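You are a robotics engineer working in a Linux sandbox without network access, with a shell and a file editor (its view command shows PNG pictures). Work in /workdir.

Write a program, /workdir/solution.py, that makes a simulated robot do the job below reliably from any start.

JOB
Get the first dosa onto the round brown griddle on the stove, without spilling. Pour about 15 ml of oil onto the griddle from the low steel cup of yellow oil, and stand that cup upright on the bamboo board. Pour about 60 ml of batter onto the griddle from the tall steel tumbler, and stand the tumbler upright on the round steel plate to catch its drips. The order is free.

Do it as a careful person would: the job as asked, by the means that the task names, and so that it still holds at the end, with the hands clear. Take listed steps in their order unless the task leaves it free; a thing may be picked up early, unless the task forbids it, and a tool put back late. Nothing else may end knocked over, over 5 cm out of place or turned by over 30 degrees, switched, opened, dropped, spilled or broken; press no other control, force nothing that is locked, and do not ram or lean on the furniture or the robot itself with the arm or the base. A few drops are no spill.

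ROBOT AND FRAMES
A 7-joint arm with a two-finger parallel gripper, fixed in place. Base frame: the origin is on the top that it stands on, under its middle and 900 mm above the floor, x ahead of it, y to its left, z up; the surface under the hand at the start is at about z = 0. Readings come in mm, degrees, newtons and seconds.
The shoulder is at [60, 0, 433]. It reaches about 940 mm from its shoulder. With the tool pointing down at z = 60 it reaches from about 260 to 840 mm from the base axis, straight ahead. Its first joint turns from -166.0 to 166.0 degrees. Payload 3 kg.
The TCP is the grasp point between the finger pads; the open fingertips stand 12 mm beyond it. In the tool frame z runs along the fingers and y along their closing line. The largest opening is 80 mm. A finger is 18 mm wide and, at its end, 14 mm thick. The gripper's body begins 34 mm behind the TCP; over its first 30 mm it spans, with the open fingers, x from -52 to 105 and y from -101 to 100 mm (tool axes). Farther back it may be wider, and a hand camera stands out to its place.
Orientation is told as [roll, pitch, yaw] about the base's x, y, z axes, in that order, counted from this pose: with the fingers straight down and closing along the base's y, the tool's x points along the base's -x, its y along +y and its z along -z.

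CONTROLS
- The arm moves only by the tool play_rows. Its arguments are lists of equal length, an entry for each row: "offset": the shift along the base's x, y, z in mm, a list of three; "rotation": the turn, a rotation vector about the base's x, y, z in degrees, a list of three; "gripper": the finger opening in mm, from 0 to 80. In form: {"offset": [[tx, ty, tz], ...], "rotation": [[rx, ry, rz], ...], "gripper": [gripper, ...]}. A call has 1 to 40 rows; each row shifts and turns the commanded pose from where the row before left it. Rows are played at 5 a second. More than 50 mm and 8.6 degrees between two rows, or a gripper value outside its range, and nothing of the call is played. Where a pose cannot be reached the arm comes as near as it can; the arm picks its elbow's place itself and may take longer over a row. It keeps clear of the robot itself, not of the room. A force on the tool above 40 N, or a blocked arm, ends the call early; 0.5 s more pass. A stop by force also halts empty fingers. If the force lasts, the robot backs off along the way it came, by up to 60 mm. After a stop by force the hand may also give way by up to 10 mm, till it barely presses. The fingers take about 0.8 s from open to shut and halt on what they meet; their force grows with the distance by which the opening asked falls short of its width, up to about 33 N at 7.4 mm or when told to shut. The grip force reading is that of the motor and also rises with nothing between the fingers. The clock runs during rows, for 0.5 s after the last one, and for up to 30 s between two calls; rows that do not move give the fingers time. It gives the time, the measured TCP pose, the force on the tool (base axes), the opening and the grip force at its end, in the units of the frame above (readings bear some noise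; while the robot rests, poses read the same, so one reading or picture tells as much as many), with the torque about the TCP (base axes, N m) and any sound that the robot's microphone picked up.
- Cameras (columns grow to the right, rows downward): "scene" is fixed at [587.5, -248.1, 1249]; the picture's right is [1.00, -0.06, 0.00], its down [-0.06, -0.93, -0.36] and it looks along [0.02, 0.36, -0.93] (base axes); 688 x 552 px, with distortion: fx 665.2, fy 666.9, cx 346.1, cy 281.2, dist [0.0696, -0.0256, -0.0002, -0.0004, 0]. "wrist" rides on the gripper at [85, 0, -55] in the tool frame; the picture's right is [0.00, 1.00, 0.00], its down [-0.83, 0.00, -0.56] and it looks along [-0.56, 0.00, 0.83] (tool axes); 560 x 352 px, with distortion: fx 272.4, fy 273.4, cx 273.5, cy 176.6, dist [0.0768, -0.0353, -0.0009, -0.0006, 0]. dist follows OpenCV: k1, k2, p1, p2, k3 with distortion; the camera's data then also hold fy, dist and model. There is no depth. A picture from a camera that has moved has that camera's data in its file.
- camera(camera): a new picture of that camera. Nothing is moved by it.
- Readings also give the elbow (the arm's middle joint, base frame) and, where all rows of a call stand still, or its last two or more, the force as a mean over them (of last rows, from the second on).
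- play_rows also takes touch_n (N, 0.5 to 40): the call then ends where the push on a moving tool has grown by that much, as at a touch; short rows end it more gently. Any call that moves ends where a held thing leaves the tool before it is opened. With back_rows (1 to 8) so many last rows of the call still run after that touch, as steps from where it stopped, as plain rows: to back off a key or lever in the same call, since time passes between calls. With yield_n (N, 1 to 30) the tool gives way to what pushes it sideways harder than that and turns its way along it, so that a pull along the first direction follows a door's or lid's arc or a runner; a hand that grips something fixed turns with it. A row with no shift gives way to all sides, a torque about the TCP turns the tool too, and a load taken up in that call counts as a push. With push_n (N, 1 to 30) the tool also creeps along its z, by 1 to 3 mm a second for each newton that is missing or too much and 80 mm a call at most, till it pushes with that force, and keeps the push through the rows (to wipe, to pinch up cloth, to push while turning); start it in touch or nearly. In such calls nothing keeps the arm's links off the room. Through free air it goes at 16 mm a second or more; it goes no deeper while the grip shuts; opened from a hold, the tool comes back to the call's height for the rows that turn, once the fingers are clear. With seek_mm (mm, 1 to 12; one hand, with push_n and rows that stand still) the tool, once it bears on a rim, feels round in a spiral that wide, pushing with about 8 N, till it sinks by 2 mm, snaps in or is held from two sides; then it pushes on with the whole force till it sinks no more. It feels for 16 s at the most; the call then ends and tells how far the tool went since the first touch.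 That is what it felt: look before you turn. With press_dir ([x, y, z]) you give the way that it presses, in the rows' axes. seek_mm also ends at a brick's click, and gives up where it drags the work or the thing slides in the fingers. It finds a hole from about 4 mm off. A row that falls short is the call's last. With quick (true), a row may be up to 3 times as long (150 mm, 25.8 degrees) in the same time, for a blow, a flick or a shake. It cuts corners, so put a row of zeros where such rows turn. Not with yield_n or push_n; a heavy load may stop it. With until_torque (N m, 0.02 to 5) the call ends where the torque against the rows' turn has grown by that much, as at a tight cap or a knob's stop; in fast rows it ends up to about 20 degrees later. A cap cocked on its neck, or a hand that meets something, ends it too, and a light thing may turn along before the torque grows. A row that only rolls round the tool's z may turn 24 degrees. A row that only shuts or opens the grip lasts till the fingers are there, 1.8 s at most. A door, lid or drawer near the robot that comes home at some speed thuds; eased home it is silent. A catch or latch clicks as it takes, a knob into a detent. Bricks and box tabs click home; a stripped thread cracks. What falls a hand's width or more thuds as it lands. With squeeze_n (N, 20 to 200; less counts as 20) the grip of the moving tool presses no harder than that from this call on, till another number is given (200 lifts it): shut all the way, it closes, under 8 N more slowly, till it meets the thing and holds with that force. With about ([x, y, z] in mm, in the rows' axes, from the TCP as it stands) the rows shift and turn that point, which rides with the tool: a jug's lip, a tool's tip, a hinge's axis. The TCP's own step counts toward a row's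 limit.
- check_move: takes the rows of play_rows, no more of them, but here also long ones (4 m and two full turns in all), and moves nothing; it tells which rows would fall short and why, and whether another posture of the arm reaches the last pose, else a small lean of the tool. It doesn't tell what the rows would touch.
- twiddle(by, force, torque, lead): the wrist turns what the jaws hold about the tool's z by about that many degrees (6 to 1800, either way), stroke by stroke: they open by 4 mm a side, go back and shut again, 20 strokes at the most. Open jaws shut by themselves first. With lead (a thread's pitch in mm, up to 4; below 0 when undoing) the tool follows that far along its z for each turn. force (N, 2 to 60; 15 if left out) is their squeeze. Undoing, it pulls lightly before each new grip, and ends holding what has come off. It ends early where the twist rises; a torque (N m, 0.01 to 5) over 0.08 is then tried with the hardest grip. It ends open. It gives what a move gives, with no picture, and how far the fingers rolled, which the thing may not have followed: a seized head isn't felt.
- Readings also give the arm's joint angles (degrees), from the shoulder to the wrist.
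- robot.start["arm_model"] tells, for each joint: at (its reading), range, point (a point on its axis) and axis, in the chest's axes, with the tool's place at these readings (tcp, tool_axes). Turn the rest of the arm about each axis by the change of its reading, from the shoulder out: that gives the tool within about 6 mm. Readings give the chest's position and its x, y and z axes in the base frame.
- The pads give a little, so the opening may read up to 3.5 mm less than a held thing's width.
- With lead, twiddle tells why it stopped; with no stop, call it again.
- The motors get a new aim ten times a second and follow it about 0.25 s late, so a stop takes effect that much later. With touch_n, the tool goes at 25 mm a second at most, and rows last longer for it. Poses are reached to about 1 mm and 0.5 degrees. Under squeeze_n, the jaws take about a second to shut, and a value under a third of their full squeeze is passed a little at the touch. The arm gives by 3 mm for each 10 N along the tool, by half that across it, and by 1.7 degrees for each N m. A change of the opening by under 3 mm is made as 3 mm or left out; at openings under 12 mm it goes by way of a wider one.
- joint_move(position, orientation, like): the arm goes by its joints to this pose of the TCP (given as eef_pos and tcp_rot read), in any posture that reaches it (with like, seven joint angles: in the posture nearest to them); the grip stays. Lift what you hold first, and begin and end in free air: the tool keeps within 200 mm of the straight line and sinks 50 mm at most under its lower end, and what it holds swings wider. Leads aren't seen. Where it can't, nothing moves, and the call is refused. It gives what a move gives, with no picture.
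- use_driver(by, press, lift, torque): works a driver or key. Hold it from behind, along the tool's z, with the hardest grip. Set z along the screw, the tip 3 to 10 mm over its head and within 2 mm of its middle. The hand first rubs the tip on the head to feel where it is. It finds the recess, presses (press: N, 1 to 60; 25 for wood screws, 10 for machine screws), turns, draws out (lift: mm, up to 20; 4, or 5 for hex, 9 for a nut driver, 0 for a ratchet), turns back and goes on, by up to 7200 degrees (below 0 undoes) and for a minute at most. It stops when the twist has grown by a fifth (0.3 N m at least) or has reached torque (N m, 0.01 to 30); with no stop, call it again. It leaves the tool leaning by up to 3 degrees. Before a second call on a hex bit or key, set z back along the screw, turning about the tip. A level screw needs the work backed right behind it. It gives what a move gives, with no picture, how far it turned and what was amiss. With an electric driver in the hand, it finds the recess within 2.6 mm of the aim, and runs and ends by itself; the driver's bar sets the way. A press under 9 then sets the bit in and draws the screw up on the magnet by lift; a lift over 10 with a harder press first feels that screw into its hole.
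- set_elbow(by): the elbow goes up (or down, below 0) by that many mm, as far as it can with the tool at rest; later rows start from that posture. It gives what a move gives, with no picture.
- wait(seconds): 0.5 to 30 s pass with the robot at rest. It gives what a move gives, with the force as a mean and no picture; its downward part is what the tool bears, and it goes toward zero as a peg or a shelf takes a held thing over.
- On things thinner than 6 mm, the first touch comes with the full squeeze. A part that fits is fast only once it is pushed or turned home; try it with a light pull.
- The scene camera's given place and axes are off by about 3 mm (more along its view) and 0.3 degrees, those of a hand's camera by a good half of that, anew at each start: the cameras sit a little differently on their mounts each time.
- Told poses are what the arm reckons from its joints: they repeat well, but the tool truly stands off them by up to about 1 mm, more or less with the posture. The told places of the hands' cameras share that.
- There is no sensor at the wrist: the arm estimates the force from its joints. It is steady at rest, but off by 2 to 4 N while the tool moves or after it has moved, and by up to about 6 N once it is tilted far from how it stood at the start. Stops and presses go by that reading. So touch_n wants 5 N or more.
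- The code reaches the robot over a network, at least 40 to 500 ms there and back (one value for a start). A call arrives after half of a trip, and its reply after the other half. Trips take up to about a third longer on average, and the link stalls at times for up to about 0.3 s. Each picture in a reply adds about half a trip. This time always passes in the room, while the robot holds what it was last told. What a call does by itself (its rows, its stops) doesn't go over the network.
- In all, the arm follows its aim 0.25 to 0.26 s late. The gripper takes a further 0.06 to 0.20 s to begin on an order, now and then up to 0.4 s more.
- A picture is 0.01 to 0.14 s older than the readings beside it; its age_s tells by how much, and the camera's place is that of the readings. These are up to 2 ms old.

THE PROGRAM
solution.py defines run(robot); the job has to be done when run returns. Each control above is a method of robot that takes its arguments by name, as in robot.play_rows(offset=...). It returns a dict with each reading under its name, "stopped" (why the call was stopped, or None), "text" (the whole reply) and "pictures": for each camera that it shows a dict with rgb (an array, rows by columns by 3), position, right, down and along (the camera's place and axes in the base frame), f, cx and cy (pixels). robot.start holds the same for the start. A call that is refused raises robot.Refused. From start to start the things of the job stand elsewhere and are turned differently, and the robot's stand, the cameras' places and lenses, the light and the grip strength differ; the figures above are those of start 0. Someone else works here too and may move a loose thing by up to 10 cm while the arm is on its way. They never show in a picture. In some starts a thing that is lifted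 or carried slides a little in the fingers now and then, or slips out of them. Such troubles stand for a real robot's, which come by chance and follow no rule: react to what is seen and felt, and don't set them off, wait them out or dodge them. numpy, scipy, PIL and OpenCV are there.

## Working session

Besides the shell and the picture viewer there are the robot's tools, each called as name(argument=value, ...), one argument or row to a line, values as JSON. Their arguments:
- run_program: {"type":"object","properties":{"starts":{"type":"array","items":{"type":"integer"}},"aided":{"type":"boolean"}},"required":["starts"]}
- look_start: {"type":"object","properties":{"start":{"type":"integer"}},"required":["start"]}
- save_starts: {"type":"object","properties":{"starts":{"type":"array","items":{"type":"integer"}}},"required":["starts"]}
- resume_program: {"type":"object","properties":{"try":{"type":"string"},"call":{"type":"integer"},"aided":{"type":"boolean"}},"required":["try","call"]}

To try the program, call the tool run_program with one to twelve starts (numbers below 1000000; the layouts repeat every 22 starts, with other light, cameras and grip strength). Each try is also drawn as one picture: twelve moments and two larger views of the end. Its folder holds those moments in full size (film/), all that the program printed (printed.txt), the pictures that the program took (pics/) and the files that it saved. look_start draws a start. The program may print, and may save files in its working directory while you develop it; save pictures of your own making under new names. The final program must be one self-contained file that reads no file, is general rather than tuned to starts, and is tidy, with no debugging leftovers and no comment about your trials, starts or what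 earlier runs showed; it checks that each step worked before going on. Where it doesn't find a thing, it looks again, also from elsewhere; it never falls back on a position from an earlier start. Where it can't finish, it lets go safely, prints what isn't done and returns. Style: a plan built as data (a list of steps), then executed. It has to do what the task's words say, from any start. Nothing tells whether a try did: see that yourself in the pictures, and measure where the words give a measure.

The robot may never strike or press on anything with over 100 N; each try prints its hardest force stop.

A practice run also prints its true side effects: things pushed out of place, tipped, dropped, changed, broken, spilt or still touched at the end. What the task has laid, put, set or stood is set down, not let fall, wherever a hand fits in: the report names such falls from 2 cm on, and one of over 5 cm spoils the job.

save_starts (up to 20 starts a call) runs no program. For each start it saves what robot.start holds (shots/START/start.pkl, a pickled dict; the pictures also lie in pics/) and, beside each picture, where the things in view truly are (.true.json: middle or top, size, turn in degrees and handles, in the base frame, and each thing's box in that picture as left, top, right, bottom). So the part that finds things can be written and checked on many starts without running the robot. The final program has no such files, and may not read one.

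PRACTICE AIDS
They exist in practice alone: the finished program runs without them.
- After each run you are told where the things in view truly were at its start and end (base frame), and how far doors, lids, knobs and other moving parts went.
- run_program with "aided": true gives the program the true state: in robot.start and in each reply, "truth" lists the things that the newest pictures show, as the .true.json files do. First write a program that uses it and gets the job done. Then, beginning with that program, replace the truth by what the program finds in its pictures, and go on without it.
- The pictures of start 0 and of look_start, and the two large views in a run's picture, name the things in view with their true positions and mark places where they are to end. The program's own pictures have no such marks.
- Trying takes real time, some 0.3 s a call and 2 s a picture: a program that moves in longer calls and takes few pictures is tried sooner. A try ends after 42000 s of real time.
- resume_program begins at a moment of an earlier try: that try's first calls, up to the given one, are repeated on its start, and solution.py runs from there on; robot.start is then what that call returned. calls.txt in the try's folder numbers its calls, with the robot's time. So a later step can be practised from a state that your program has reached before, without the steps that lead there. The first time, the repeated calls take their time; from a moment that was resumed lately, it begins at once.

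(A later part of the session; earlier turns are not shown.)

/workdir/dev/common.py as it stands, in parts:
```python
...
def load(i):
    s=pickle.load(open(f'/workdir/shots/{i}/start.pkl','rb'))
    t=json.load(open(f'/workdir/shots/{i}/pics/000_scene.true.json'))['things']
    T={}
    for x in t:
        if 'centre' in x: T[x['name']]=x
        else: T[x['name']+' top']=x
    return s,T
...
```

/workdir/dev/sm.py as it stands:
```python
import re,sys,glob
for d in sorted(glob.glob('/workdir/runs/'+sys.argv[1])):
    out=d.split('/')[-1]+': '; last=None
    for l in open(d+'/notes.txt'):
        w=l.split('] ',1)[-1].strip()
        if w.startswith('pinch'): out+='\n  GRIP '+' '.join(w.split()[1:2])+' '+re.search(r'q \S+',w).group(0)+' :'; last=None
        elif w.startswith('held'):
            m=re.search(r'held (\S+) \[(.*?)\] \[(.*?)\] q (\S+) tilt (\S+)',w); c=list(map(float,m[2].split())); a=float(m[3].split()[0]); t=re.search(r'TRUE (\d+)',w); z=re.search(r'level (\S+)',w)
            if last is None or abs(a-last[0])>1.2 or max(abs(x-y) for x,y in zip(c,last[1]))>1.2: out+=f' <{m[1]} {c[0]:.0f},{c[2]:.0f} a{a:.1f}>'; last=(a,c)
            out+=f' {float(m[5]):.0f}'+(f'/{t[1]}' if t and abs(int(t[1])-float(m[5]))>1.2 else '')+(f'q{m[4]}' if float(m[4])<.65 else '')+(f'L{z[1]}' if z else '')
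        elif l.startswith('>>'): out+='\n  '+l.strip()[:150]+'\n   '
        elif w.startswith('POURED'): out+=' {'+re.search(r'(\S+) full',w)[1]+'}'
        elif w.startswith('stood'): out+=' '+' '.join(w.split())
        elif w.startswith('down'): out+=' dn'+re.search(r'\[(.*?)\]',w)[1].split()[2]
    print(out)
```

run_program(
  starts=[1,3,4,5,6,7,8,9,10,11,12,14],
  aided=true,
)

```text
start 1: the program ran to its end; ended at 176 s after 79 calls; force stops 0; side effects: none; picture: runs/018_start1/film.png
truly, at the start (base frame, mm): oil cup middle [852.0, -69.0, 22.0], turned -39.0 degrees; tawa griddle middle [874.0, 277.0, 154.0], turned -38.0 degrees; bamboo board top [290.0, 280.0, 18.0], turned 0.0 degrees; steel tumbler middle [584.0, -33.0, 49.0], turned -47.0 degrees; steel plate top [380.0, -10.0, 4.0], turned 0.0 degrees; steel plate middle [380.0, -10.0, 11.0], turned 0.0 degrees
truly, at the end (base frame, mm): oil cup middle [384.0, 288.0, 40.0], turned -73.0 degrees; tawa griddle middle [874.0, 277.0, 154.0], turned -38.0 degrees; bamboo board top [290.0, 280.0, 18.0], turned 0.0 degrees; steel tumbler middle [384.0, -10.0, 53.0], turned -112.0 degrees; bamboo board middle [290.0, 280.0, 9.0], turned 0.0 degrees; steel ladle middle [571.0, 268.0, 16.0], turned 88.0 degrees; red check tea towel middle [359.0, 545.0, 3.0], its own corners [[461.0, 469.0, 1.0], [462.0, 475.0, 3.0], [454.0, 473.0, 4.0], [452.0, 471.0, 7.0]], 26% lying open; money plant middle [578.0, 539.0, 113.0], turned 0.0 degrees; salt tin lid middle [130.0, 535.0, 56.0], turned 0.0 degrees; teaspoon middle [205.0, 540.0, 7.0], turned 85.0 degrees; salt tin middle [130.0, 535.0, 25.0], turned 0.0 degrees; glass saucer middle [585.0, 542.0, 8.0], turned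 0.0 degrees; steel plate middle [380.0, -10.0, 11.0], turned 0.0 degrees
truly, parts that move: left stove knob turns from 0 (shut) to 165 (open) degrees: 0 at the start, 0 to 0 on the way, 0 at the end; right stove knob turns from 0 (shut) to 165 (open) degrees: 0 at the start, 0 to 0 on the way, 0 at the end; dial turns from 0 (shut) to 355 (open) degrees: 0 at the start, 0 to 0 on the way, 0 at the end

start 3: the program ran to its end; ended at 156 s after 79 calls; force stops 0; side effects: none; picture: runs/018_start3/film.png
truly, at the start (base frame, mm): oil cup middle [824.0, -108.0, 22.0], turned 32.0 degrees; tawa griddle middle [874.0, 277.0, 154.0], turned -38.0 degrees; bamboo board top [290.0, 280.0, 18.0], turned 0.0 degrees; steel tumbler middle [773.0, 15.0, 49.0], turned -39.0 degrees; steel plate top [380.0, -10.0, 4.0], turned 0.0 degrees
truly, at the end (base frame, mm): oil cup middle [367.0, 301.0, 40.0], turned 53.0 degrees; tawa griddle middle [874.0, 277.0, 154.0], turned -38.0 degrees; bamboo board top [290.0, 280.0, 18.0], turned 0.0 degrees; steel tumbler middle [381.0, -11.0, 53.0], turned -115.0 degrees; bamboo board middle [290.0, 280.0, 9.0], turned 0.0 degrees; red check tea towel middle [359.0, 545.0, 3.0], its own corners [[461.0, 469.0, 1.0], [462.0, 475.0, 3.0], [454.0, 473.0, 4.0], [452.0, 471.0, 7.0]], 26% lying open; steel ladle middle [571.0, 268.0, 16.0], turned 88.0 degrees; salt tin lid middle [130.0, 535.0, 56.0], turned 0.0 degrees; teaspoon middle [205.0, 540.0, 7.0], turned 85.0 degrees; money plant middle [578.0, 539.0, 113.0], turned 0.0 degrees; salt tin middle [130.0, 535.0, 25.0], turned 0.0 degrees; glass saucer middle [585.0, 542.0, 8.0], turned 0.0 degrees; steel plate middle [380.0, -10.0, 11.0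], turned 0.0 degrees
truly, parts that move: left stove knob turns from 0 (shut) to 165 (open) degrees: 0 at the start, 0 to 0 on the way, 0 at the end; right stove knob turns from 0 (shut) to 165 (open) degrees: 0 at the start, 0 to 0 on the way, 0 at the end; top right drawer unit drawer slides from 0 (shut) to 475 (open) mm: 0 at the start, 0 to 0 on the way, 0 at the end; second right drawer unit drawer slides from 0 (shut) to 475 (open) mm: 0 at the start, 0 to 0 on the way, 0 at the end; dial turns from 0 (shut) to 355 (open) degrees: 0 at the start, 0 to 0 on the way, 0 at the end

start 4: the program ran to its end; ended at 167 s after 79 calls; force stops 0; side effects: none; picture: runs/018_start4/film.png
truly, at the start (base frame, mm): oil cup middle [800.0, 27.0, 22.0], turned 171.0 degrees; tawa griddle middle [874.0, 277.0, 154.0], turned -38.0 degrees; bamboo board top [290.0, 280.0, 18.0], turned 0.0 degrees; steel tumbler middle [577.0, 47.0, 49.0], turned 5.0 degrees; steel plate top [380.0, -10.0, 4.0], turned 0.0 degrees; steel plate middle [380.0, -10.0, 11.0], turned 0.0 degrees
truly, at the end (base frame, mm): oil cup middle [371.0, 305.0, 40.0], turned -149.0 degrees; tawa griddle middle [874.0, 277.0, 154.0], turned -38.0 degrees; bamboo board top [290.0, 280.0, 18.0], turned 0.0 degrees; steel tumbler middle [381.0, -10.0, 53.0], turned -75.0 degrees; steel plate top [380.0, -10.0, 4.0], turned 0.0 degrees; bamboo board middle [290.0, 280.0, 9.0], turned 0.0 degrees; red check tea towel middle [359.0, 545.0, 3.0], its own corners [[461.0, 469.0, 1.0], [462.0, 475.0, 3.0], [454.0, 473.0, 4.0], [452.0, 471.0, 7.0]], 26% lying open; steel ladle middle [571.0, 268.0, 16.0], turned 88.0 degrees; salt tin lid middle [130.0, 535.0, 56.0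], turned 0.0 degrees; teaspoon middle [205.0, 540.0, 7.0], turned 85.0 degrees; money plant middle [578.0, 539.0, 113.0], turned 0.0 degrees; salt tin middle [130.0, 535.0, 25.0], turned 0.0 degrees; glass saucer middle [585.0, 542.0, 8.0], turned 0.0 degrees; steel plate middle [380.0, -10.0, 11.0], turned 0.0 degrees
truly, parts that move: left stove knob turns from 0 (shut) to 165 (open) degrees: 0 at the start, 0 to 0 on the way, 0 at the end; right stove knob turns from 0 (shut) to 165 (open) degrees: 0 at the start, 0 to 0 on the way, 0 at the end; dial turns from 0 (shut) to 355 (open) degrees: 0 at the start, 0 to 0 on the way, 0 at the end

start 5: the program ran to its end; ended at 167 s after 79 calls; force stops 0; side effects: none; picture: runs/018_start5/film.png
truly, at the start (base frame, mm): oil cup middle [601.0, 54.0, 22.0], turned -5.0 degrees; tawa griddle middle [874.0, 277.0, 154.0], turned -38.0 degrees; bamboo board top [290.0, 280.0, 18.0], turned 0.0 degrees; steel tumbler middle [696.0, -112.0, 49.0], turned -172.0 degrees; steel plate top [380.0, -10.0, 4.0], turned 0.0 degrees; bamboo board middle [290.0, 280.0, 9.0], turned 0.0 degrees; steel ladle middle [571.0, 268.0, 16.0], turned 88.0 degrees
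truly, at the end (base frame, mm): oil cup middle [371.0, 299.0, 40.0], turned 34.0 degrees; tawa griddle middle [874.0, 277.0, 154.0], turned -38.0 degrees; bamboo board top [290.0, 280.0, 18.0], turned 0.0 degrees; steel tumbler middle [386.0, -9.0, 53.0], turned 122.0 degrees; bamboo board middle [290.0, 280.0, 9.0], turned 0.0 degrees; steel ladle middle [571.0, 268.0, 16.0], turned 88.0 degrees; red check tea towel middle [359.0, 545.0, 3.0], its own corners [[461.0, 469.0, 1.0], [462.0, 475.0, 3.0], [454.0, 473.0, 4.0], [452.0, 471.0, 7.0]], 26% lying open; salt tin lid middle [130.0, 535.0, 56.0], turned 0.0 degrees; teaspoon middle [205.0, 540.0, 7.0], turned 85.0 degrees; money plant middle [578.0, 539.0, 113.0], turned 0.0 degrees; salt tin middle [130.0, 535.0, 25.0], turned 0.0 degrees; glass saucer middle [585.0, 542.0, 8.0], turned 0.0 degrees; steel plate middle [380.0, -10.0, 11.0], turned 0.0 degrees
truly, parts that move: left stove knob turns from 0 (shut) to 165 (open) degrees: 0 at the start, 0 to 0 on the way, 0 at the end; top right drawer unit drawer slides from 0 (shut) to 475 (open) mm: 0 at the start, 0 to 0 on the way, 0 at the end; second right drawer unit drawer slides from 0 (shut) to 475 (open) mm: 0 at the start, 0 to 0 on the way, 0 at the end; right stove knob turns from 0 (shut) to 165 (open) degrees: 0 at the start, 0 to 0 on the way, 0 at the end; dial turns from 0 (shut) to 355 (open) degrees: 0 at the start, 0 to 0 on the way, 0 at the end

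start 6: the program ran to its end; ended at 154 s after 79 calls; force stops 0; side effects: none; picture: runs/018_start6/film.png
truly, at the start (base frame, mm): oil cup middle [863.0, 33.0, 22.0], turned 0.0 degrees; tawa griddle middle [874.0, 277.0, 154.0], turned -38.0 degrees; bamboo board top [290.0, 280.0, 18.0], turned 0.0 degrees; steel tumbler middle [615.0, -12.0, 49.0], turned 144.0 degrees; steel plate top [380.0, -10.0, 4.0], turned 0.0 degrees; bamboo board middle [290.0, 280.0, 9.0], turned 0.0 degrees
truly, at the end (base frame, mm): oil cup middle [368.0, 303.0, 40.0], turned -40.0 degrees; tawa griddle middle [874.0, 277.0, 154.0], turned -38.0 degrees; bamboo board top [290.0, 280.0, 18.0], turned 0.0 degrees; steel tumbler middle [384.0, -10.0, 53.0], turned 64.0 degrees; steel plate top [380.0, -10.0, 4.0], turned 0.0 degrees; bamboo board middle [290.0, 280.0, 9.0], turned 0.0 degrees; red check tea towel middle [359.0, 545.0, 3.0], its own corners [[461.0, 469.0, 1.0], [462.0, 475.0, 3.0], [454.0, 473.0, 4.0], [452.0, 471.0, 7.0]], 26% lying open; steel ladle middle [571.0, 268.0, 16.0], turned 88.0 degrees; salt tin lid middle [130.0, 535.0, 56.0], turned 0.0 degrees; teaspoon middle [205.0, 540.0, 7.0], turned 85.0 degrees; money plant middle [578.0, 539.0, 113.0], turned 0.0 degrees; salt tin middle [130.0, 535.0, 25.0], turned 0.0 degrees; glass saucer middle [585.0, 542.0, 8.0], turned 0.0 degrees; steel plate middle [380.0, -10.0, 11.0], turned 0.0 degrees
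truly, parts that move: left stove knob turns from 0 (shut) to 165 (open) degrees: 0 at the start, 0 to 0 on the way, 0 at the end; top right drawer unit drawer slides from 0 (shut) to 475 (open) mm: 0 at the start, 0 to 0 on the way, 0 at the end; right stove knob turns from 0 (shut) to 165 (open) degrees: 0 at the start, 0 to 0 on the way, 0 at the end; dial turns from 0 (shut) to 355 (open) degrees: 0 at the start, 0 to 0 on the way, 0 at the end

start 7: the program ran to its end; ended at 153 s after 80 calls; force stops 0; side effects: none; picture: runs/018_start7/film.png
truly, at the start (base frame, mm): oil cup middle [880.0, 12.0, 22.0], turned -143.0 degrees; tawa griddle middle [874.0, 277.0, 154.0], turned -38.0 degrees; steel tumbler middle [714.0, -3.0, 49.0], turned -117.0 degrees; steel plate top [380.0, -10.0, 4.0], turned 0.0 degrees; steel ladle middle [571.0, 268.0, 16.0], turned 88.0 degrees
truly, at the end (base frame, mm): oil cup middle [275.0, 311.0, 40.0], turned 151.0 degrees; tawa griddle middle [874.0, 277.0, 154.0], turned -38.0 degrees; bamboo board top [290.0, 280.0, 18.0], turned 0.0 degrees; steel tumbler middle [383.0, -11.0, 53.0], turned 168.0 degrees; steel plate top [380.0, -10.0, 4.0], turned 0.0 degrees; bamboo board middle [290.0, 280.0, 9.0], turned 0.0 degrees; salt tin lid middle [130.0, 535.0, 56.0], turned 0.0 degrees; salt tin middle [130.0, 535.0, 25.0], turned 0.0 degrees; teaspoon middle [205.0, 540.0, 7.0], turned 85.0 degrees; red check tea towel middle [359.0, 545.0, 3.0], its own corners [[461.0, 469.0, 1.0], [462.0, 475.0, 3.0], [454.0, 473.0, 4.0], [452.0, 471.0, 7.0]], 26% lying open; flour tin lid middle [-82.0, 415.0, 106.0], turned 3.0 degrees; water jug middle [-90.0, 296.0, 73.0], turned -166.0 degrees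; steel ladle middle [571.0, 268.0, 16.0], turned 88.0 degrees; kitchen timer middle [30.0, 570.0, 17.0], turned 0.0 degrees; flour tin middle [-83.0, 413.0, 50.0], turned 3.0 degrees; money plant middle [578.0, 539.0, 113.0], turned 0.0 degrees
truly, parts that move: left stove knob turns from 0 (shut) to 165 (open) degrees: 0 at the start, 0 to 0 on the way, 0 at the end; right stove knob turns from 0 (shut) to 165 (open) degrees: 0 at the start, 0 to 0 on the way, 0 at the end

start 8: the program ran to its end; ended at 151 s after 79 calls; force stops 0; side effects: none; picture: runs/018_start8/film.png
truly, at the start (base frame, mm): oil cup middle [890.0, -13.0, 22.0], turned -59.0 degrees; tawa griddle middle [874.0, 277.0, 154.0], turned -38.0 degrees; bamboo board top [290.0, 280.0, 18.0], turned 0.0 degrees; steel tumbler middle [744.0, 56.0, 49.0], turned -115.0 degrees; steel plate top [380.0, -10.0, 4.0], turned 0.0 degrees; bamboo board middle [290.0, 280.0, 9.0], turned 0.0 degrees; steel ladle middle [571.0, 268.0, 16.0], turned 88.0 degrees
truly, at the end (base frame, mm): oil cup middle [383.0, 287.0, 40.0], turned -99.0 degrees; tawa griddle middle [874.0, 277.0, 154.0], turned -38.0 degrees; bamboo board top [290.0, 280.0, 18.0], turned 0.0 degrees; steel tumbler middle [381.0, -9.0, 53.0], turned -55.0 degrees; bamboo board middle [290.0, 280.0, 9.0], turned 0.0 degrees; steel ladle middle [571.0, 268.0, 16.0], turned 88.0 degrees; red check tea towel middle [359.0, 545.0, 3.0], its own corners [[461.0, 469.0, 1.0], [462.0, 475.0, 3.0], [454.0, 473.0, 4.0], [452.0, 471.0, 7.0]], 26% lying open; salt tin lid middle [130.0, 535.0, 56.0], turned 0.0 degrees; money plant middle [578.0, 539.0, 113.0], turned 0.0 degrees; teaspoon middle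 [205.0, 540.0, 7.0], turned 85.0 degrees; salt tin middle [130.0, 535.0, 25.0], turned 0.0 degrees; glass saucer middle [585.0, 542.0, 8.0], turned 0.0 degrees; steel plate middle [380.0, -10.0, 11.0], turned 0.0 degrees
truly, parts that move: left stove knob turns from 0 (shut) to 165 (open) degrees: 0 at the start, 0 to 0 on the way, 0 at the end; right stove knob turns from 0 (shut) to 165 (open) degrees: 0 at the start, 0 to 0 on the way, 0 at the end; dial turns from 0 (shut) to 355 (open) degrees: 0 at the start, 0 to 0 on the way, 0 at the end

start 9: the program ran to its end; ended at 150 s after 79 calls; force stops 0; side effects: none; picture: runs/018_start9/film.png
truly, at the start (base frame, mm): oil cup middle [776.0, -26.0, 22.0], turned 170.0 degrees; tawa griddle middle [874.0, 277.0, 154.0], turned -38.0 degrees; bamboo board top [290.0, 280.0, 18.0], turned 0.0 degrees; steel tumbler middle [642.0, -19.0, 49.0], turned 146.0 degrees; steel plate top [380.0, -10.0, 4.0], turned 0.0 degrees
truly, at the end (base frame, mm): oil cup middle [376.0, 300.0, 40.0], turned -140.0 degrees; tawa griddle middle [874.0, 277.0, 154.0], turned -38.0 degrees; bamboo board top [290.0, 280.0, 18.0], turned 0.0 degrees; steel tumbler middle [383.0, -9.0, 53.0], turned 72.0 degrees; bamboo board middle [290.0, 280.0, 9.0], turned 0.0 degrees; steel ladle middle [571.0, 268.0, 16.0], turned 88.0 degrees; red check tea towel middle [359.0, 545.0, 3.0], its own corners [[461.0, 469.0, 1.0], [462.0, 475.0, 3.0], [454.0, 473.0, 4.0], [452.0, 471.0, 7.0]], 26% lying open; salt tin lid middle [130.0, 535.0, 56.0], turned 0.0 degrees; money plant middle [578.0, 539.0, 113.0], turned 0.0 degrees; teaspoon middle [205.0, 540.0, 7.0], turned 85.0 degrees; salt tin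 middle [130.0, 535.0, 25.0], turned 0.0 degrees; glass saucer middle [585.0, 542.0, 8.0], turned 0.0 degrees; steel plate middle [380.0, -10.0, 11.0], turned 0.0 degrees
truly, parts that move: left stove knob turns from 0 (shut) to 165 (open) degrees: 0 at the start, 0 to 0 on the way, 0 at the end; right stove knob turns from 0 (shut) to 165 (open) degrees: 0 at the start, 0 to 0 on the way, 0 at the end; dial turns from 0 (shut) to 355 (open) degrees: 0 at the start, 0 to 0 on the way, 0 at the end

start 10: the program ran to its end; ended at 154 s after 80 calls; force stops 0; side effects: none; picture: runs/018_start10/film.png
truly, at the start (base frame, mm): oil cup middle [802.0, 67.0, 22.0], turned 148.0 degrees; tawa griddle middle [874.0, 277.0, 154.0], turned -38.0 degrees; bamboo board top [290.0, 280.0, 18.0], turned 0.0 degrees; steel tumbler middle [583.0, 18.0, 49.0], turned -106.0 degrees; steel plate middle [386.0, -47.0, 11.0], turned 90.0 degrees
truly, at the end (base frame, mm): oil cup middle [368.0, 300.0, 40.0], turned -177.0 degrees; tawa griddle middle [874.0, 277.0, 154.0], turned -38.0 degrees; bamboo board top [290.0, 280.0, 18.0], turned 0.0 degrees; steel tumbler middle [388.0, -47.0, 53.0], turned 179.0 degrees; steel plate top [386.0, -47.0, 4.0], turned 90.0 degrees; bamboo board middle [290.0, 280.0, 9.0], turned 0.0 degrees; steel ladle middle [571.0, 268.0, 16.0], turned 88.0 degrees; red check tea towel middle [359.0, 545.0, 3.0], its own corners [[461.0, 469.0, 1.0], [462.0, 475.0, 3.0], [454.0, 473.0, 4.0], [452.0, 471.0, 7.0]], 26% lying open; money plant middle [578.0, 539.0, 113.0], turned 0.0 degrees; steel plate middle [386.0, -47.0, 11.0], turned 90.0 degrees; glass saucer middle [585.0, 542.0, 8.0], turned 0.0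 degrees; salt tin lid middle [130.0, 535.0, 56.0], turned 0.0 degrees; teaspoon middle [205.0, 540.0, 7.0], turned 85.0 degrees
truly, parts that move: left stove knob turns from 0 (shut) to 165 (open) degrees: 0 at the start, 0 to 0 on the way, 0 at the end; right stove knob turns from 0 (shut) to 165 (open) degrees: 0 at the start, 0 to 0 on the way, 0 at the end; dial turns from 0 (shut) to 355 (open) degrees: 0 at the start, 0 to 0 on the way, 0 at the end

start 11: the program ran to its end; ended at 163 s after 82 calls; force stops 0; side effects: none; picture: runs/018_start11/film.png
truly, at the start (base frame, mm): oil cup middle [820.0, 5.0, 22.0], turned -6.0 degrees; tawa griddle middle [874.0, 277.0, 154.0], turned -38.0 degrees; steel tumbler middle [642.0, -117.0, 49.0], turned -74.0 degrees; steel plate top [380.0, -10.0, 4.0], turned 0.0 degrees; steel plate middle [380.0, -10.0, 11.0], turned 0.0 degrees; steel ladle middle [571.0, 268.0, 16.0], turned 88.0 degrees
truly, at the end (base frame, mm): oil cup middle [358.0, 310.0, 40.0], turned 24.0 degrees; tawa griddle middle [874.0, 277.0, 154.0], turned -38.0 degrees; bamboo board top [290.0, 280.0, 18.0], turned 0.0 degrees; steel tumbler middle [381.0, -8.0, 53.0], turned -138.0 degrees; bamboo board middle [290.0, 280.0, 9.0], turned 0.0 degrees; red check tea towel middle [359.0, 545.0, 3.0], its own corners [[461.0, 469.0, 1.0], [462.0, 475.0, 3.0], [454.0, 473.0, 4.0], [452.0, 471.0, 7.0]], 26% lying open; steel ladle middle [571.0, 268.0, 16.0], turned 88.0 degrees; salt tin lid middle [130.0, 535.0, 56.0], turned 0.0 degrees; teaspoon middle [205.0, 540.0, 7.0], turned 85.0 degrees; salt tin middle [130.0, 535.0, 25.0], turned 0.0 degrees; money plant middle [578.0, 539.0, 113.0],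 turned 0.0 degrees; glass saucer middle [585.0, 542.0, 8.0], turned 0.0 degrees; steel plate middle [380.0, -10.0, 11.0], turned 0.0 degrees
truly, parts that move: left stove knob turns from 0 (shut) to 165 (open) degrees: 0 at the start, 0 to 0 on the way, 0 at the end; top right drawer unit drawer slides from 0 (shut) to 475 (open) mm: 0 at the start, 0 to 0 on the way, 0 at the end; second right drawer unit drawer slides from 0 (shut) to 475 (open) mm: 0 at the start, 0 to 0 on the way, 0 at the end; right stove knob turns from 0 (shut) to 165 (open) degrees: 0 at the start, 0 to 0 on the way, 0 at the end; third right drawer unit drawer slides from 0 (shut) to 475 (open) mm: 0 at the start, 0 to 0 on the way, 0 at the end; dial turns from 0 (shut) to 355 (open) degrees: 0 at the start, 0 to 0 on the way, 0 at the end

start 12: the program ran to its end; ended at 169 s after 80 calls; force stops 0; side effects: none; picture: runs/018_start12/film.png
truly, at the start (base frame, mm): oil cup middle [818.0, 75.0, 22.0], turned -29.0 degrees; tawa griddle middle [874.0, 277.0, 154.0], turned -38.0 degrees; bamboo board top [290.0, 280.0, 18.0], turned 0.0 degrees; steel tumbler middle [673.0, 98.0, 49.0], turned -92.0 degrees; steel plate top [380.0, -10.0, 4.0], turned 0.0 degrees; bamboo board middle [290.0, 280.0, 9.0], turned 0.0 degrees; salt tin lid middle [130.0, 535.0, 56.0], turned 0.0 degrees; honey jar middle [0.0, 557.0, 618.0], turned 0.0 degrees; red check tea towel middle [359.0, 545.0, 3.0], its own corners [[461.0, 469.0, 1.0], [462.0, 475.0, 3.0], [454.0, 473.0, 4.0], [452.0, 471.0, 7.0]], 26% lying open; teaspoon middle [205.0, 540.0, 7.0], turned 85.0 degrees; salt tin middle [130.0, 535.0, 25.0], turned 0.0 degrees; lid middle [0.0, 557.0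, 663.0], turned 0.0 degrees
truly, at the end (base frame, mm): oil cup middle [354.0, 300.0, 40.0], turned 30.0 degrees; tawa griddle middle [874.0, 277.0, 154.0], turned -38.0 degrees; bamboo board top [290.0, 280.0, 18.0], turned 0.0 degrees; steel tumbler middle [382.0, -9.0, 53.0], turned -42.0 degrees; steel plate top [380.0, -10.0, 4.0], turned 0.0 degrees; bamboo board middle [290.0, 280.0, 9.0], turned 0.0 degrees; steel ladle middle [571.0, 268.0, 16.0], turned 88.0 degrees; red check tea towel middle [359.0, 545.0, 3.0], its own corners [[461.0, 469.0, 1.0], [462.0, 475.0, 3.0], [454.0, 473.0, 4.0], [452.0, 471.0, 7.0]], 26% lying open; steel plate middle [380.0, -10.0, 11.0], turned 0.0 degrees; money plant middle [578.0, 539.0, 113.0], turned 0.0 degrees; salt tin lid middle [130.0, 535.0, 56.0], turned 0.0 degrees; teaspoon middle [205.0, 540.0, 7.0], turned 85.0 degrees; glass saucer middle [585.0, 542.0, 8.0], turned 0.0 degrees; salt tin middle [130.0, 535.0, 25.0], turned 0.0 degrees
truly, parts that move: left stove knob turns from 0 (shut) to 165 (open) degrees: 0 at the start, 0 to 0 on the way, 0 at the end; right stove knob turns from 0 (shut) to 165 (open) degrees: 0 at the start, 0 to 0 on the way, 0 at the end; dial turns from 0 (shut) to 355 (open) degrees: 0 at the start, 0 to 0 on the way, 0 at the end

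start 14: the program ran to its end; ended at 150 s after 80 calls; force stops 0; side effects: none; picture: runs/018_start14/film.png
truly, at the start (base frame, mm): oil cup middle [786.0, 33.0, 22.0], turned 113.0 degrees; tawa griddle middle [874.0, 277.0, 154.0], turned -38.0 degrees; bamboo board top [290.0, 280.0, 18.0], turned 0.0 degrees; steel tumbler middle [718.0, -100.0, 49.0], turned 68.0 degrees; steel plate top [380.0, -10.0, 4.0], turned 0.0 degrees; bamboo board middle [290.0, 280.0, 9.0], turned 0.0 degrees; salt tin lid middle [130.0, 535.0, 56.0], turned 0.0 degrees
truly, at the end (base frame, mm): oil cup middle [373.0, 290.0, 40.0], turned 153.0 degrees; tawa griddle middle [874.0, 277.0, 154.0], turned -38.0 degrees; bamboo board top [290.0, 280.0, 18.0], turned 0.0 degrees; steel tumbler middle [382.0, -10.0, 53.0], turned 1.0 degrees; steel plate top [380.0, -10.0, 4.0], turned 0.0 degrees; bamboo board middle [290.0, 280.0, 9.0], turned 0.0 degrees; steel ladle middle [571.0, 268.0, 16.0], turned 88.0 degrees; steel plate middle [380.0, -10.0, 11.0], turned 0.0 degrees; red check tea towel middle [359.0, 545.0, 3.0], its own corners [[461.0, 469.0, 1.0], [462.0, 475.0, 3.0], [454.0, 473.0, 4.0], [452.0, 471.0, 7.0]], 26% lying open; money plant middle [578.0, 539.0, 113.0], turned 0.0 degrees; glass saucer middle [585.0, 542.0, 8.0], turned 0.0 degrees; pan support middle [800.0, 335.0, 109.0], turned 0.0 degrees; salt tin lid middle [130.0, 535.0, 56.0], turned 0.0 degrees
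truly, parts that move: left stove knob turns from 0 (shut) to 165 (open) degrees: 0 at the start, 0 to 0 on the way, 0 at the end; top right drawer unit drawer slides from 0 (shut) to 475 (open) mm: 0 at the start, 0 to 0 on the way, 0 at the end; right stove knob turns from 0 (shut) to 165 (open) degrees: 0 at the start, 0 to 0 on the way, 0 at the end; dial turns from 0 (shut) to 355 (open) degrees: 0 at the start, 0 to 0 on the way, 0 at the end
```

```bash
cd /workdir/dev; python sm.py '018*' | cut -c1-330; grep -h " go " ../runs/018*/notes.txt | awk '{print $5, $(NF-1), $NF}' | tr -d '[]' | sort -k3 -n | head -8
```

```text
018_start1: 
  GRIP 66.0 q 0.90 : <66.0 8,-14 a24.0> 0L41.4 0L41.4 0L41.4 0L41.4 50 50 1L41.4 1L40.8 2L42.9 <66.0 8,-14 a22.4> 1L43.7 dn0.78 stood [ 1.83 -0.15 -1.32] 0.88
  GRIP 72.4 q 0.84 : <72.4 5,-13 a14.7> 0L18.8 0L18.8 0L18.6 1L18.6 25 25 0L18.6 0L18.6 1L18.6 0L18.6 dn-0.95 stood [-0.2 0.76 -0.52] 0.88
018_start10: 
  GRIP 67.2 q 0.91 : <67.2 8,-14 a23.4> 1L44.8 1L45.6 1L44.6 <66.6 11,-13 a24.5> 1L44.2 50/49 50/49 1/2L44.6 1L44.6 <65.8 14,-12 a25.2> 2/0L43.0 2L45.2 dn0.39 stood [ 0.44 -0.05 -0.07] 0.81
  GRIP 73.4 q 0.80 : <73.4 7,-12 a23.2> 0L19.0 0L19.2 0L19.0 0L19.0 24 24 0L19.0 0L19.0 0L19.0 0L19.0 dn1.1 stood [ 0.29 -0.15 0.34] 0.91
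018_start11: 
  GRIP 66.7 q 0.90 : <66.7 8,-14 a23.6> 1L39.6 1L39.6 1L39.0 <65.8 10,-13 a24.4> 1L38.6 50 49 0L39.2 0L39.4 0L39.8 0L39.8 dn-0.39 stood [-0.14 0.96 -2.18] 0.87
  GRIP 74.5 q 0.84 : <74.5 5,-13 a15.4> 1L16.2 1L16.0 1L16.4 1L16.4 25 25 0L16.7 0L16.2 0L16.4 0L16.4 0L16.4 dn0.46 stood [-0.36 0.16 0.6 ] 0.81
018_start12: 
  GRIP 65.8 q 0.79 : <65.8 8,-14 a23.3> 0L47.0 0L47.0 0L46.4 0L46.2 49 48 0L46.8 1L46.2 0L46.0 0L45.8 dn1.34 stood [-1.34 1.33 -0.58] 0.8
  GRIP 74.2 q 0.82 : <74.2 7,-12 a23.3> 0L16.4 0L16.4 1L16.4 0L16.3 25 25 1L16.3 1L16.3 1L16.3 0L16.1 dn0.11 stood [-0.88 0.08 -0.56] 0.94
018_start14: 
  GRIP 67.2 q 0.92 : <67.2 8,-14 a23.8> 0L40.8 0L40.4 0L40.4 0L40.4 49 49 1L40.4 1L39.4 1L40.0 0L40.3 dn0.04 stood [-0.37 1.36 -1.97] 0.88
  GRIP 74.2 q 0.82 : <74.2 5,-13 a14.7> 1L18.0 1L18.0 1L18.2 0L17.8 25 25 0L17.8 0L17.8 0L17.8 0L17.9 dn0.21 stood [-0.64 -0.07 0.12] 0.91
018_start3: 
  GRIP 66.5 q 0.91 : <66.5 8,-14 a23.9> 1L46.6 1L46.4 2/0L45.6 0L45.0 50/48 49/48 0L45.4 0L46.2 1L46.8 0L47.0 dn-0.55 stood [-1.01 -0.12 -1.81] 0.83
  GRIP 73.1 q 0.83 : <73.1 5,-13 a15.2> 0L15.0 1L15.4 1L15.4 1L15.2 25 25 1L15.8 0L15.0 0L15.2 1L15.4 dn-0.12 stood [0.18 0.29 0.12] 0.77
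018_start4: 
  GRIP 67.5 q 0.90 : <67.5 8,-14 a23.2> 0L40.8 0L40.8 1L39.8 0L39.6 49 49 1L40.8 1L40.2 <67.5 9,-14 a23.8> 1L39.2 1L40.6 dn0.68 stood [ 0.15 0.8 -1.62] 0.86
  GRIP 73.3 q 0.72 : <73.3 5,-13 a14.8> 0L18.6 0L18.6 1L18.6 0L18.6 25 25 0L18.6 0L18.4 1L18.7 1L18.6 dn0. stood [-0.54 0.47 0.23] 0.78
018_start5: 
  GRIP 66.8 q 0.89 : <66.8 8,-14 a23.3> 0L42.6 0L42.4 0L42.8 0L42.4 49 49 <66.8 8,-14 a21.9> 1L43.7 0L43.4 1L44.5 0/2L44.7 dn1.36 stood [ 4.55 1.99 -1.47] 0.89
  GRIP 73.2 q 0.87 : <73.2 5,-13 a14.9> 0L15.6 0L15.6 1L15.8 1L15.4 <73.2 5,-12 a14.9> 25 25 0L16.1 0L15.6 0L15.4 0L15.6 dn-0.35 stood [-0.57 0.61 0.01] 0.86
018_start6: 
  GRIP 66.0 q 0.90 : <66.0 8,-14 a23.4> 1L44.2 1L44.4 2L44.2 0L42.2 49 48 1L42.9 1L42.7 1L44.8 0L44.4 dn-0.06 stood [ 1.55 1.03 -2.32] 0.86
  GRIP 72.4 q 0.86 : <72.4 5,-13 a14.1> 0L16.4 0L16.4 1L16.0 1L16.0 25 25 0L16.5 0L16.0 1L16.0 0L16.2 dn-0.1 stood [ 0.79 -0.07 -0.35] 0.82
018_start7: 
  GRIP 66.3 q 0.92 : <66.3 8,-14 a23.7> 0L37.4 1L36.8 1L36.0 0L35.8 49 49 1L36.5 1L35.8 1L37.9 0L37.9 dn0.28 stood [ 0.07 -0.49 -1.77] 0.84
  GRIP 74.2 q 0.74 : <74.2 7,-12 a23.4> 0L15.2 0L15.0 0L15.2 0L14.9 25 25 0L15.1 0L15.3 1L15.2 0L15.4 dn-0.61 stood [-0.55 0.58 -0.6 ] 0.89
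018_start8: 
  GRIP 67.2 q 0.87 : <67.2 8,-14 a22.4> 1L38.2 1L38.2 1L37.6 1L37.4 <67.2 8,-14 a22.9> 50 50 1L36.8 1L36.4 1L36.4 0L36.2 dn0.04 stood [ 0.69 1.18 -2.24] 0.87
  GRIP 72.5 q 0.74 : <72.5 7,-12 a22.8> 0L17.4 1L17.5 0L17.3 0L17.3 26 26 0L17.1 0L17.1 0L17.1 0L17.3 dn-0.51 stood [-0.8 -0.09 -0.98] 0.88
018_start9: 
  GRIP 67.1 q 0.91 : <67.1 8,-14 a23.1> 1L45.4 1L45.6 1L45.2 1L43.2 49 49 1L44.2 1L44.4 1L45.2 0L45.2 dn0.97 stood [ 0.12 0.37 -1.08] 0.82
  GRIP 73.8 q 0.81 : <73.8 5,-13 a15.2> 0L15.2 0L15.2 1L15.4 1L15.2 25 25 0L14.3 0L15.2 1L15.0 0L15.2 dn0.61 stood [-0.37 0.5 0.57] 0.84
0 25. 
0 25. 
0 25. 
0 25. 
0 25. 
0 25. 
0 25. 
0 25. 
```

```bash
cd /workdir; sed -n 7,26p runs/018_start10/notes.txt | cut -c1-170; python - <<'E'
import pickle,numpy as np
np.set_printoptions(precision=1,suppress=True,linewidth=200)
for s in (10,11):
    m=pickle.load(open(f'runs/018_start{s}/moves.pkl','rb'))
    for x in m[3:18]: print(x[0],x[1],x[2],x[3],x[5],x[6],x[7])
E
```

```text
[1 p0 t0] go 0 265 85 [71.51 25.  ]
[3 p1 t7] spot steel tumbler 0.95 [585.  20.  96.]
[5 p2 t10] rim [584.21  20.01  95.06] 0.8
[9 p3 t17] pinch 67.2 [ 0.68 -0.37  0.2 ] [ 1.28  1.2  -0.49] q 0.91 tilt 0.8 TRUE 1 [-10.   1.  30.]
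[10 p4 t17] held 67.2 [  8.21   0.05 -14.31] [23.35 -1.29] q 0.90 tilt 1.2 level 44.8 ml 113.9 TRUE 1 [-10.   1.  30.]
[12 p5 t20] held 67.2 [  8.26   0.29 -14.09] [23.25 -1.13] q 0.89 tilt 1.1 level 45.6 ml 116.0 TRUE 1 [-10.   1.  30.]
[14 p6 t24] held 67.2 [  8.38   0.29 -14.28] [23.54 -1.4 ] q 0.92 tilt 1.4 level 44.6 ml 113.3 TRUE 1 [-10.   1.  30.]
[14 p6 t24] go 0 300 35 [60. 25.]
[16 p7 t30] spot griddle 1.1 [801. 335. 140.]
[17 p8 t30] held 66.6 [ 11.09  -0.   -13.18] [24.46 -1.36] q 0.93 tilt 0.9 level 44.2 ml 112.1 TRUE 1 [-7.  1. 30.]
[20 p9 t38] held 66.6 [ 11.08   0.29 -12.47] [24.73 -1.31] q 0.87 tilt 50.3 None TRUE 49 [-7.  1. 32.]
[22 p10 t43] held 66.6 [ 11.08   0.24 -12.45] [24.7  -1.35] q 0.86 tilt 50.2 None TRUE 49 [-7.  1. 32.]
[24 p11 t49] held 66.6 [ 11.29   0.22 -12.78] [24.01 -1.23] q 0.92 tilt 0.7 level 44.6 ml 113.3 TRUE 2 [-7.  0. 31.]
[26 p12 t51] held 66.6 [ 11.21   0.07 -13.13] [23.9  -1.21] q 0.93 tilt 0.8 level 44.6 ml 113.3 TRUE 1 [-8.  1. 31.]
[27 p13 t51] spot steel plate 1.23 [381. -45.  20.]
[27 p13 t51] go 0 -179 -120 [136.02  23.15]
[29 p14 t59] spot steel plate 0.78 [389. -47.  20.]
[30 p15 t59] held 65.8 [ 13.89   0.97 -12.04] [25.24 -0.82] q 0.88 tilt 1.7 level 43.0 ml 108.7 TRUE 0 [-5.  1. 33.]
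[32 p16 t63] spot steel plate 0.62 [391. -45.  20.]
[33 p17 t63] held 65.8 [ 13.8    1.14 -11.79] [24.09 -0.55] q 0.93 tilt 1.6 level 45.2 ml 114.9 TRUE 2 [-6.  1. 32.]
7 15.9 [585.2, 20.9, 80.9] [0.0, 23.9, 85.2] 80.1 [2.7, 3.3, -0.2] None
8 17.3 [585.0, 21.0, 80.7] [-0.1, 23.9, 85.1] 67.2 [2.8, 3.5, 0.2] None
11 19.9 [585.2, 21.4, 95.8] [0.0, 23.9, 85.1] 67.2 [1.3, 2.9, -4.5] None
13 24.5 [584.9, 20.9, 285.1] [0.0, 23.9, 85.2] 67.2 [4.0, 0.8, -3.1] None
15 30.2 [742.1, 365.9, 284.7] [-1.7, 24.4, 120.3] 66.6 [1.1, 0.9, -3.8] None
18 33.1 [746.7, 370.0, 238.0] [-1.7, 24.3, 119.7] 66.6 [-0.3, 1.9, -1.4] None
19 38.1 [762.6, 373.7, 240.6] [-1.0, -24.7, 102.9] 66.6 [1.1, 1.2, -1.5] None
21 43.2 [762.5, 373.7, 240.7] [-1.0, -24.7, 102.9] 66.6 [1.1, 1.0, -1.4] None
23 48.6 [746.2, 370.4, 237.9] [-1.6, 25.4, 120.2] 66.6 [2.8, 2.8, -2.3] None
25 51.0 [746.8, 370.5, 284.1] [-1.6, 25.4, 120.2] 66.6 [1.4, 1.9, -2.3] None
28 59.1 [385.1, -45.9, 284.9] [-1.4, 24.5, 0.8] 65.8 [2.3, 1.5, -3.5] None
31 63.3 [396.4, -47.2, 133.4] [-0.9, 26.4, 1.1] 65.8 [2.7, 1.5, -1.8] None
34 66.3 [396.4, -48.3, 94.5] [-0.8, 24.9, 0.6] 65.8 [2.7, 1.1, -0.9] None
35 68.8 [396.6, -48.1, 84.4] [-0.8, 24.9, 0.6] 65.8 [3.5, 0.8, 1.1] stopped in row 9: the force on the tool changed by as much as was asked; the commanded pose now lies on the row's line, as far along as the tool got
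36 70.2 [396.6, -48.2, 84.4] [-0.3, 24.9, 0.8] 79.8 [2.0, -0.1, 1.3] None
7 15.7 [643.1, -115.3, 80.6] [-0.2, 23.8, 74.8] 80.0 [0.8, 1.8, 0.5] None
8 17.7 [643.0, -115.2, 80.6] [-0.2, 23.8, 74.7] 66.7 [0.5, 2.1, 0.5] None
11 20.4 [642.8, -115.5, 95.4] [-0.2, 23.8, 74.7] 66.7 [0.3, 1.3, -2.2] None
13 25.0 [643.3, -115.3, 285.3] [-0.2, 23.8, 74.7] 66.7 [-0.6, -0.2, -1.2] None
15 32.5 [741.8, 372.8, 284.8] [-0.7, 24.6, 125.0] 65.8 [0.0, -0.1, -1.2] None
18 35.5 [742.9, 365.9, 238.5] [0.4, 24.3, 124.4] 65.8 [0.3, 0.5, -2.7] None
19 40.6 [758.1, 370.5, 239.9] [0.3, -24.8, 107.3] 65.8 [-0.5, -0.8, 0.0] None
21 45.7 [758.2, 370.5, 240.0] [0.3, -24.8, 107.3] 65.8 [-0.5, -0.7, 0.1] None
23 51.2 [742.3, 366.3, 237.1] [0.7, 24.6, 125.3] 65.8 [-1.2, 0.6, -0.8] None
25 53.6 [742.0, 366.2, 284.8] [0.7, 24.5, 125.3] 65.8 [0.9, -0.5, -0.3] None
27 60.9 [384.8, -2.5, 285.2] [0.6, 24.6, 14.8] 65.8 [-1.5, -0.9, 1.4] None
30 65.2 [385.6, -8.0, 134.5] [0.6, 24.6, 14.9] 65.8 [0.0, 0.1, 0.0] None
33 68.3 [385.9, -7.5, 94.4] [0.7, 24.2, 15.0] 65.8 [-1.8, 0.5, -0.8] None
34 71.0 [386.2, -7.7, 83.9] [1.3, 24.3, 15.1] 65.8 [-3.0, 0.7, 0.6] stopped in row 10: the force on the tool changed by as much as was asked; the commanded pose now lies on the row's line, as far along as the tool got
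35 72.5 [386.2, -7.7, 83.9] [1.3, 24.3, 15.1] 80.0 [-2.8, 0.6, 0.1] None
```

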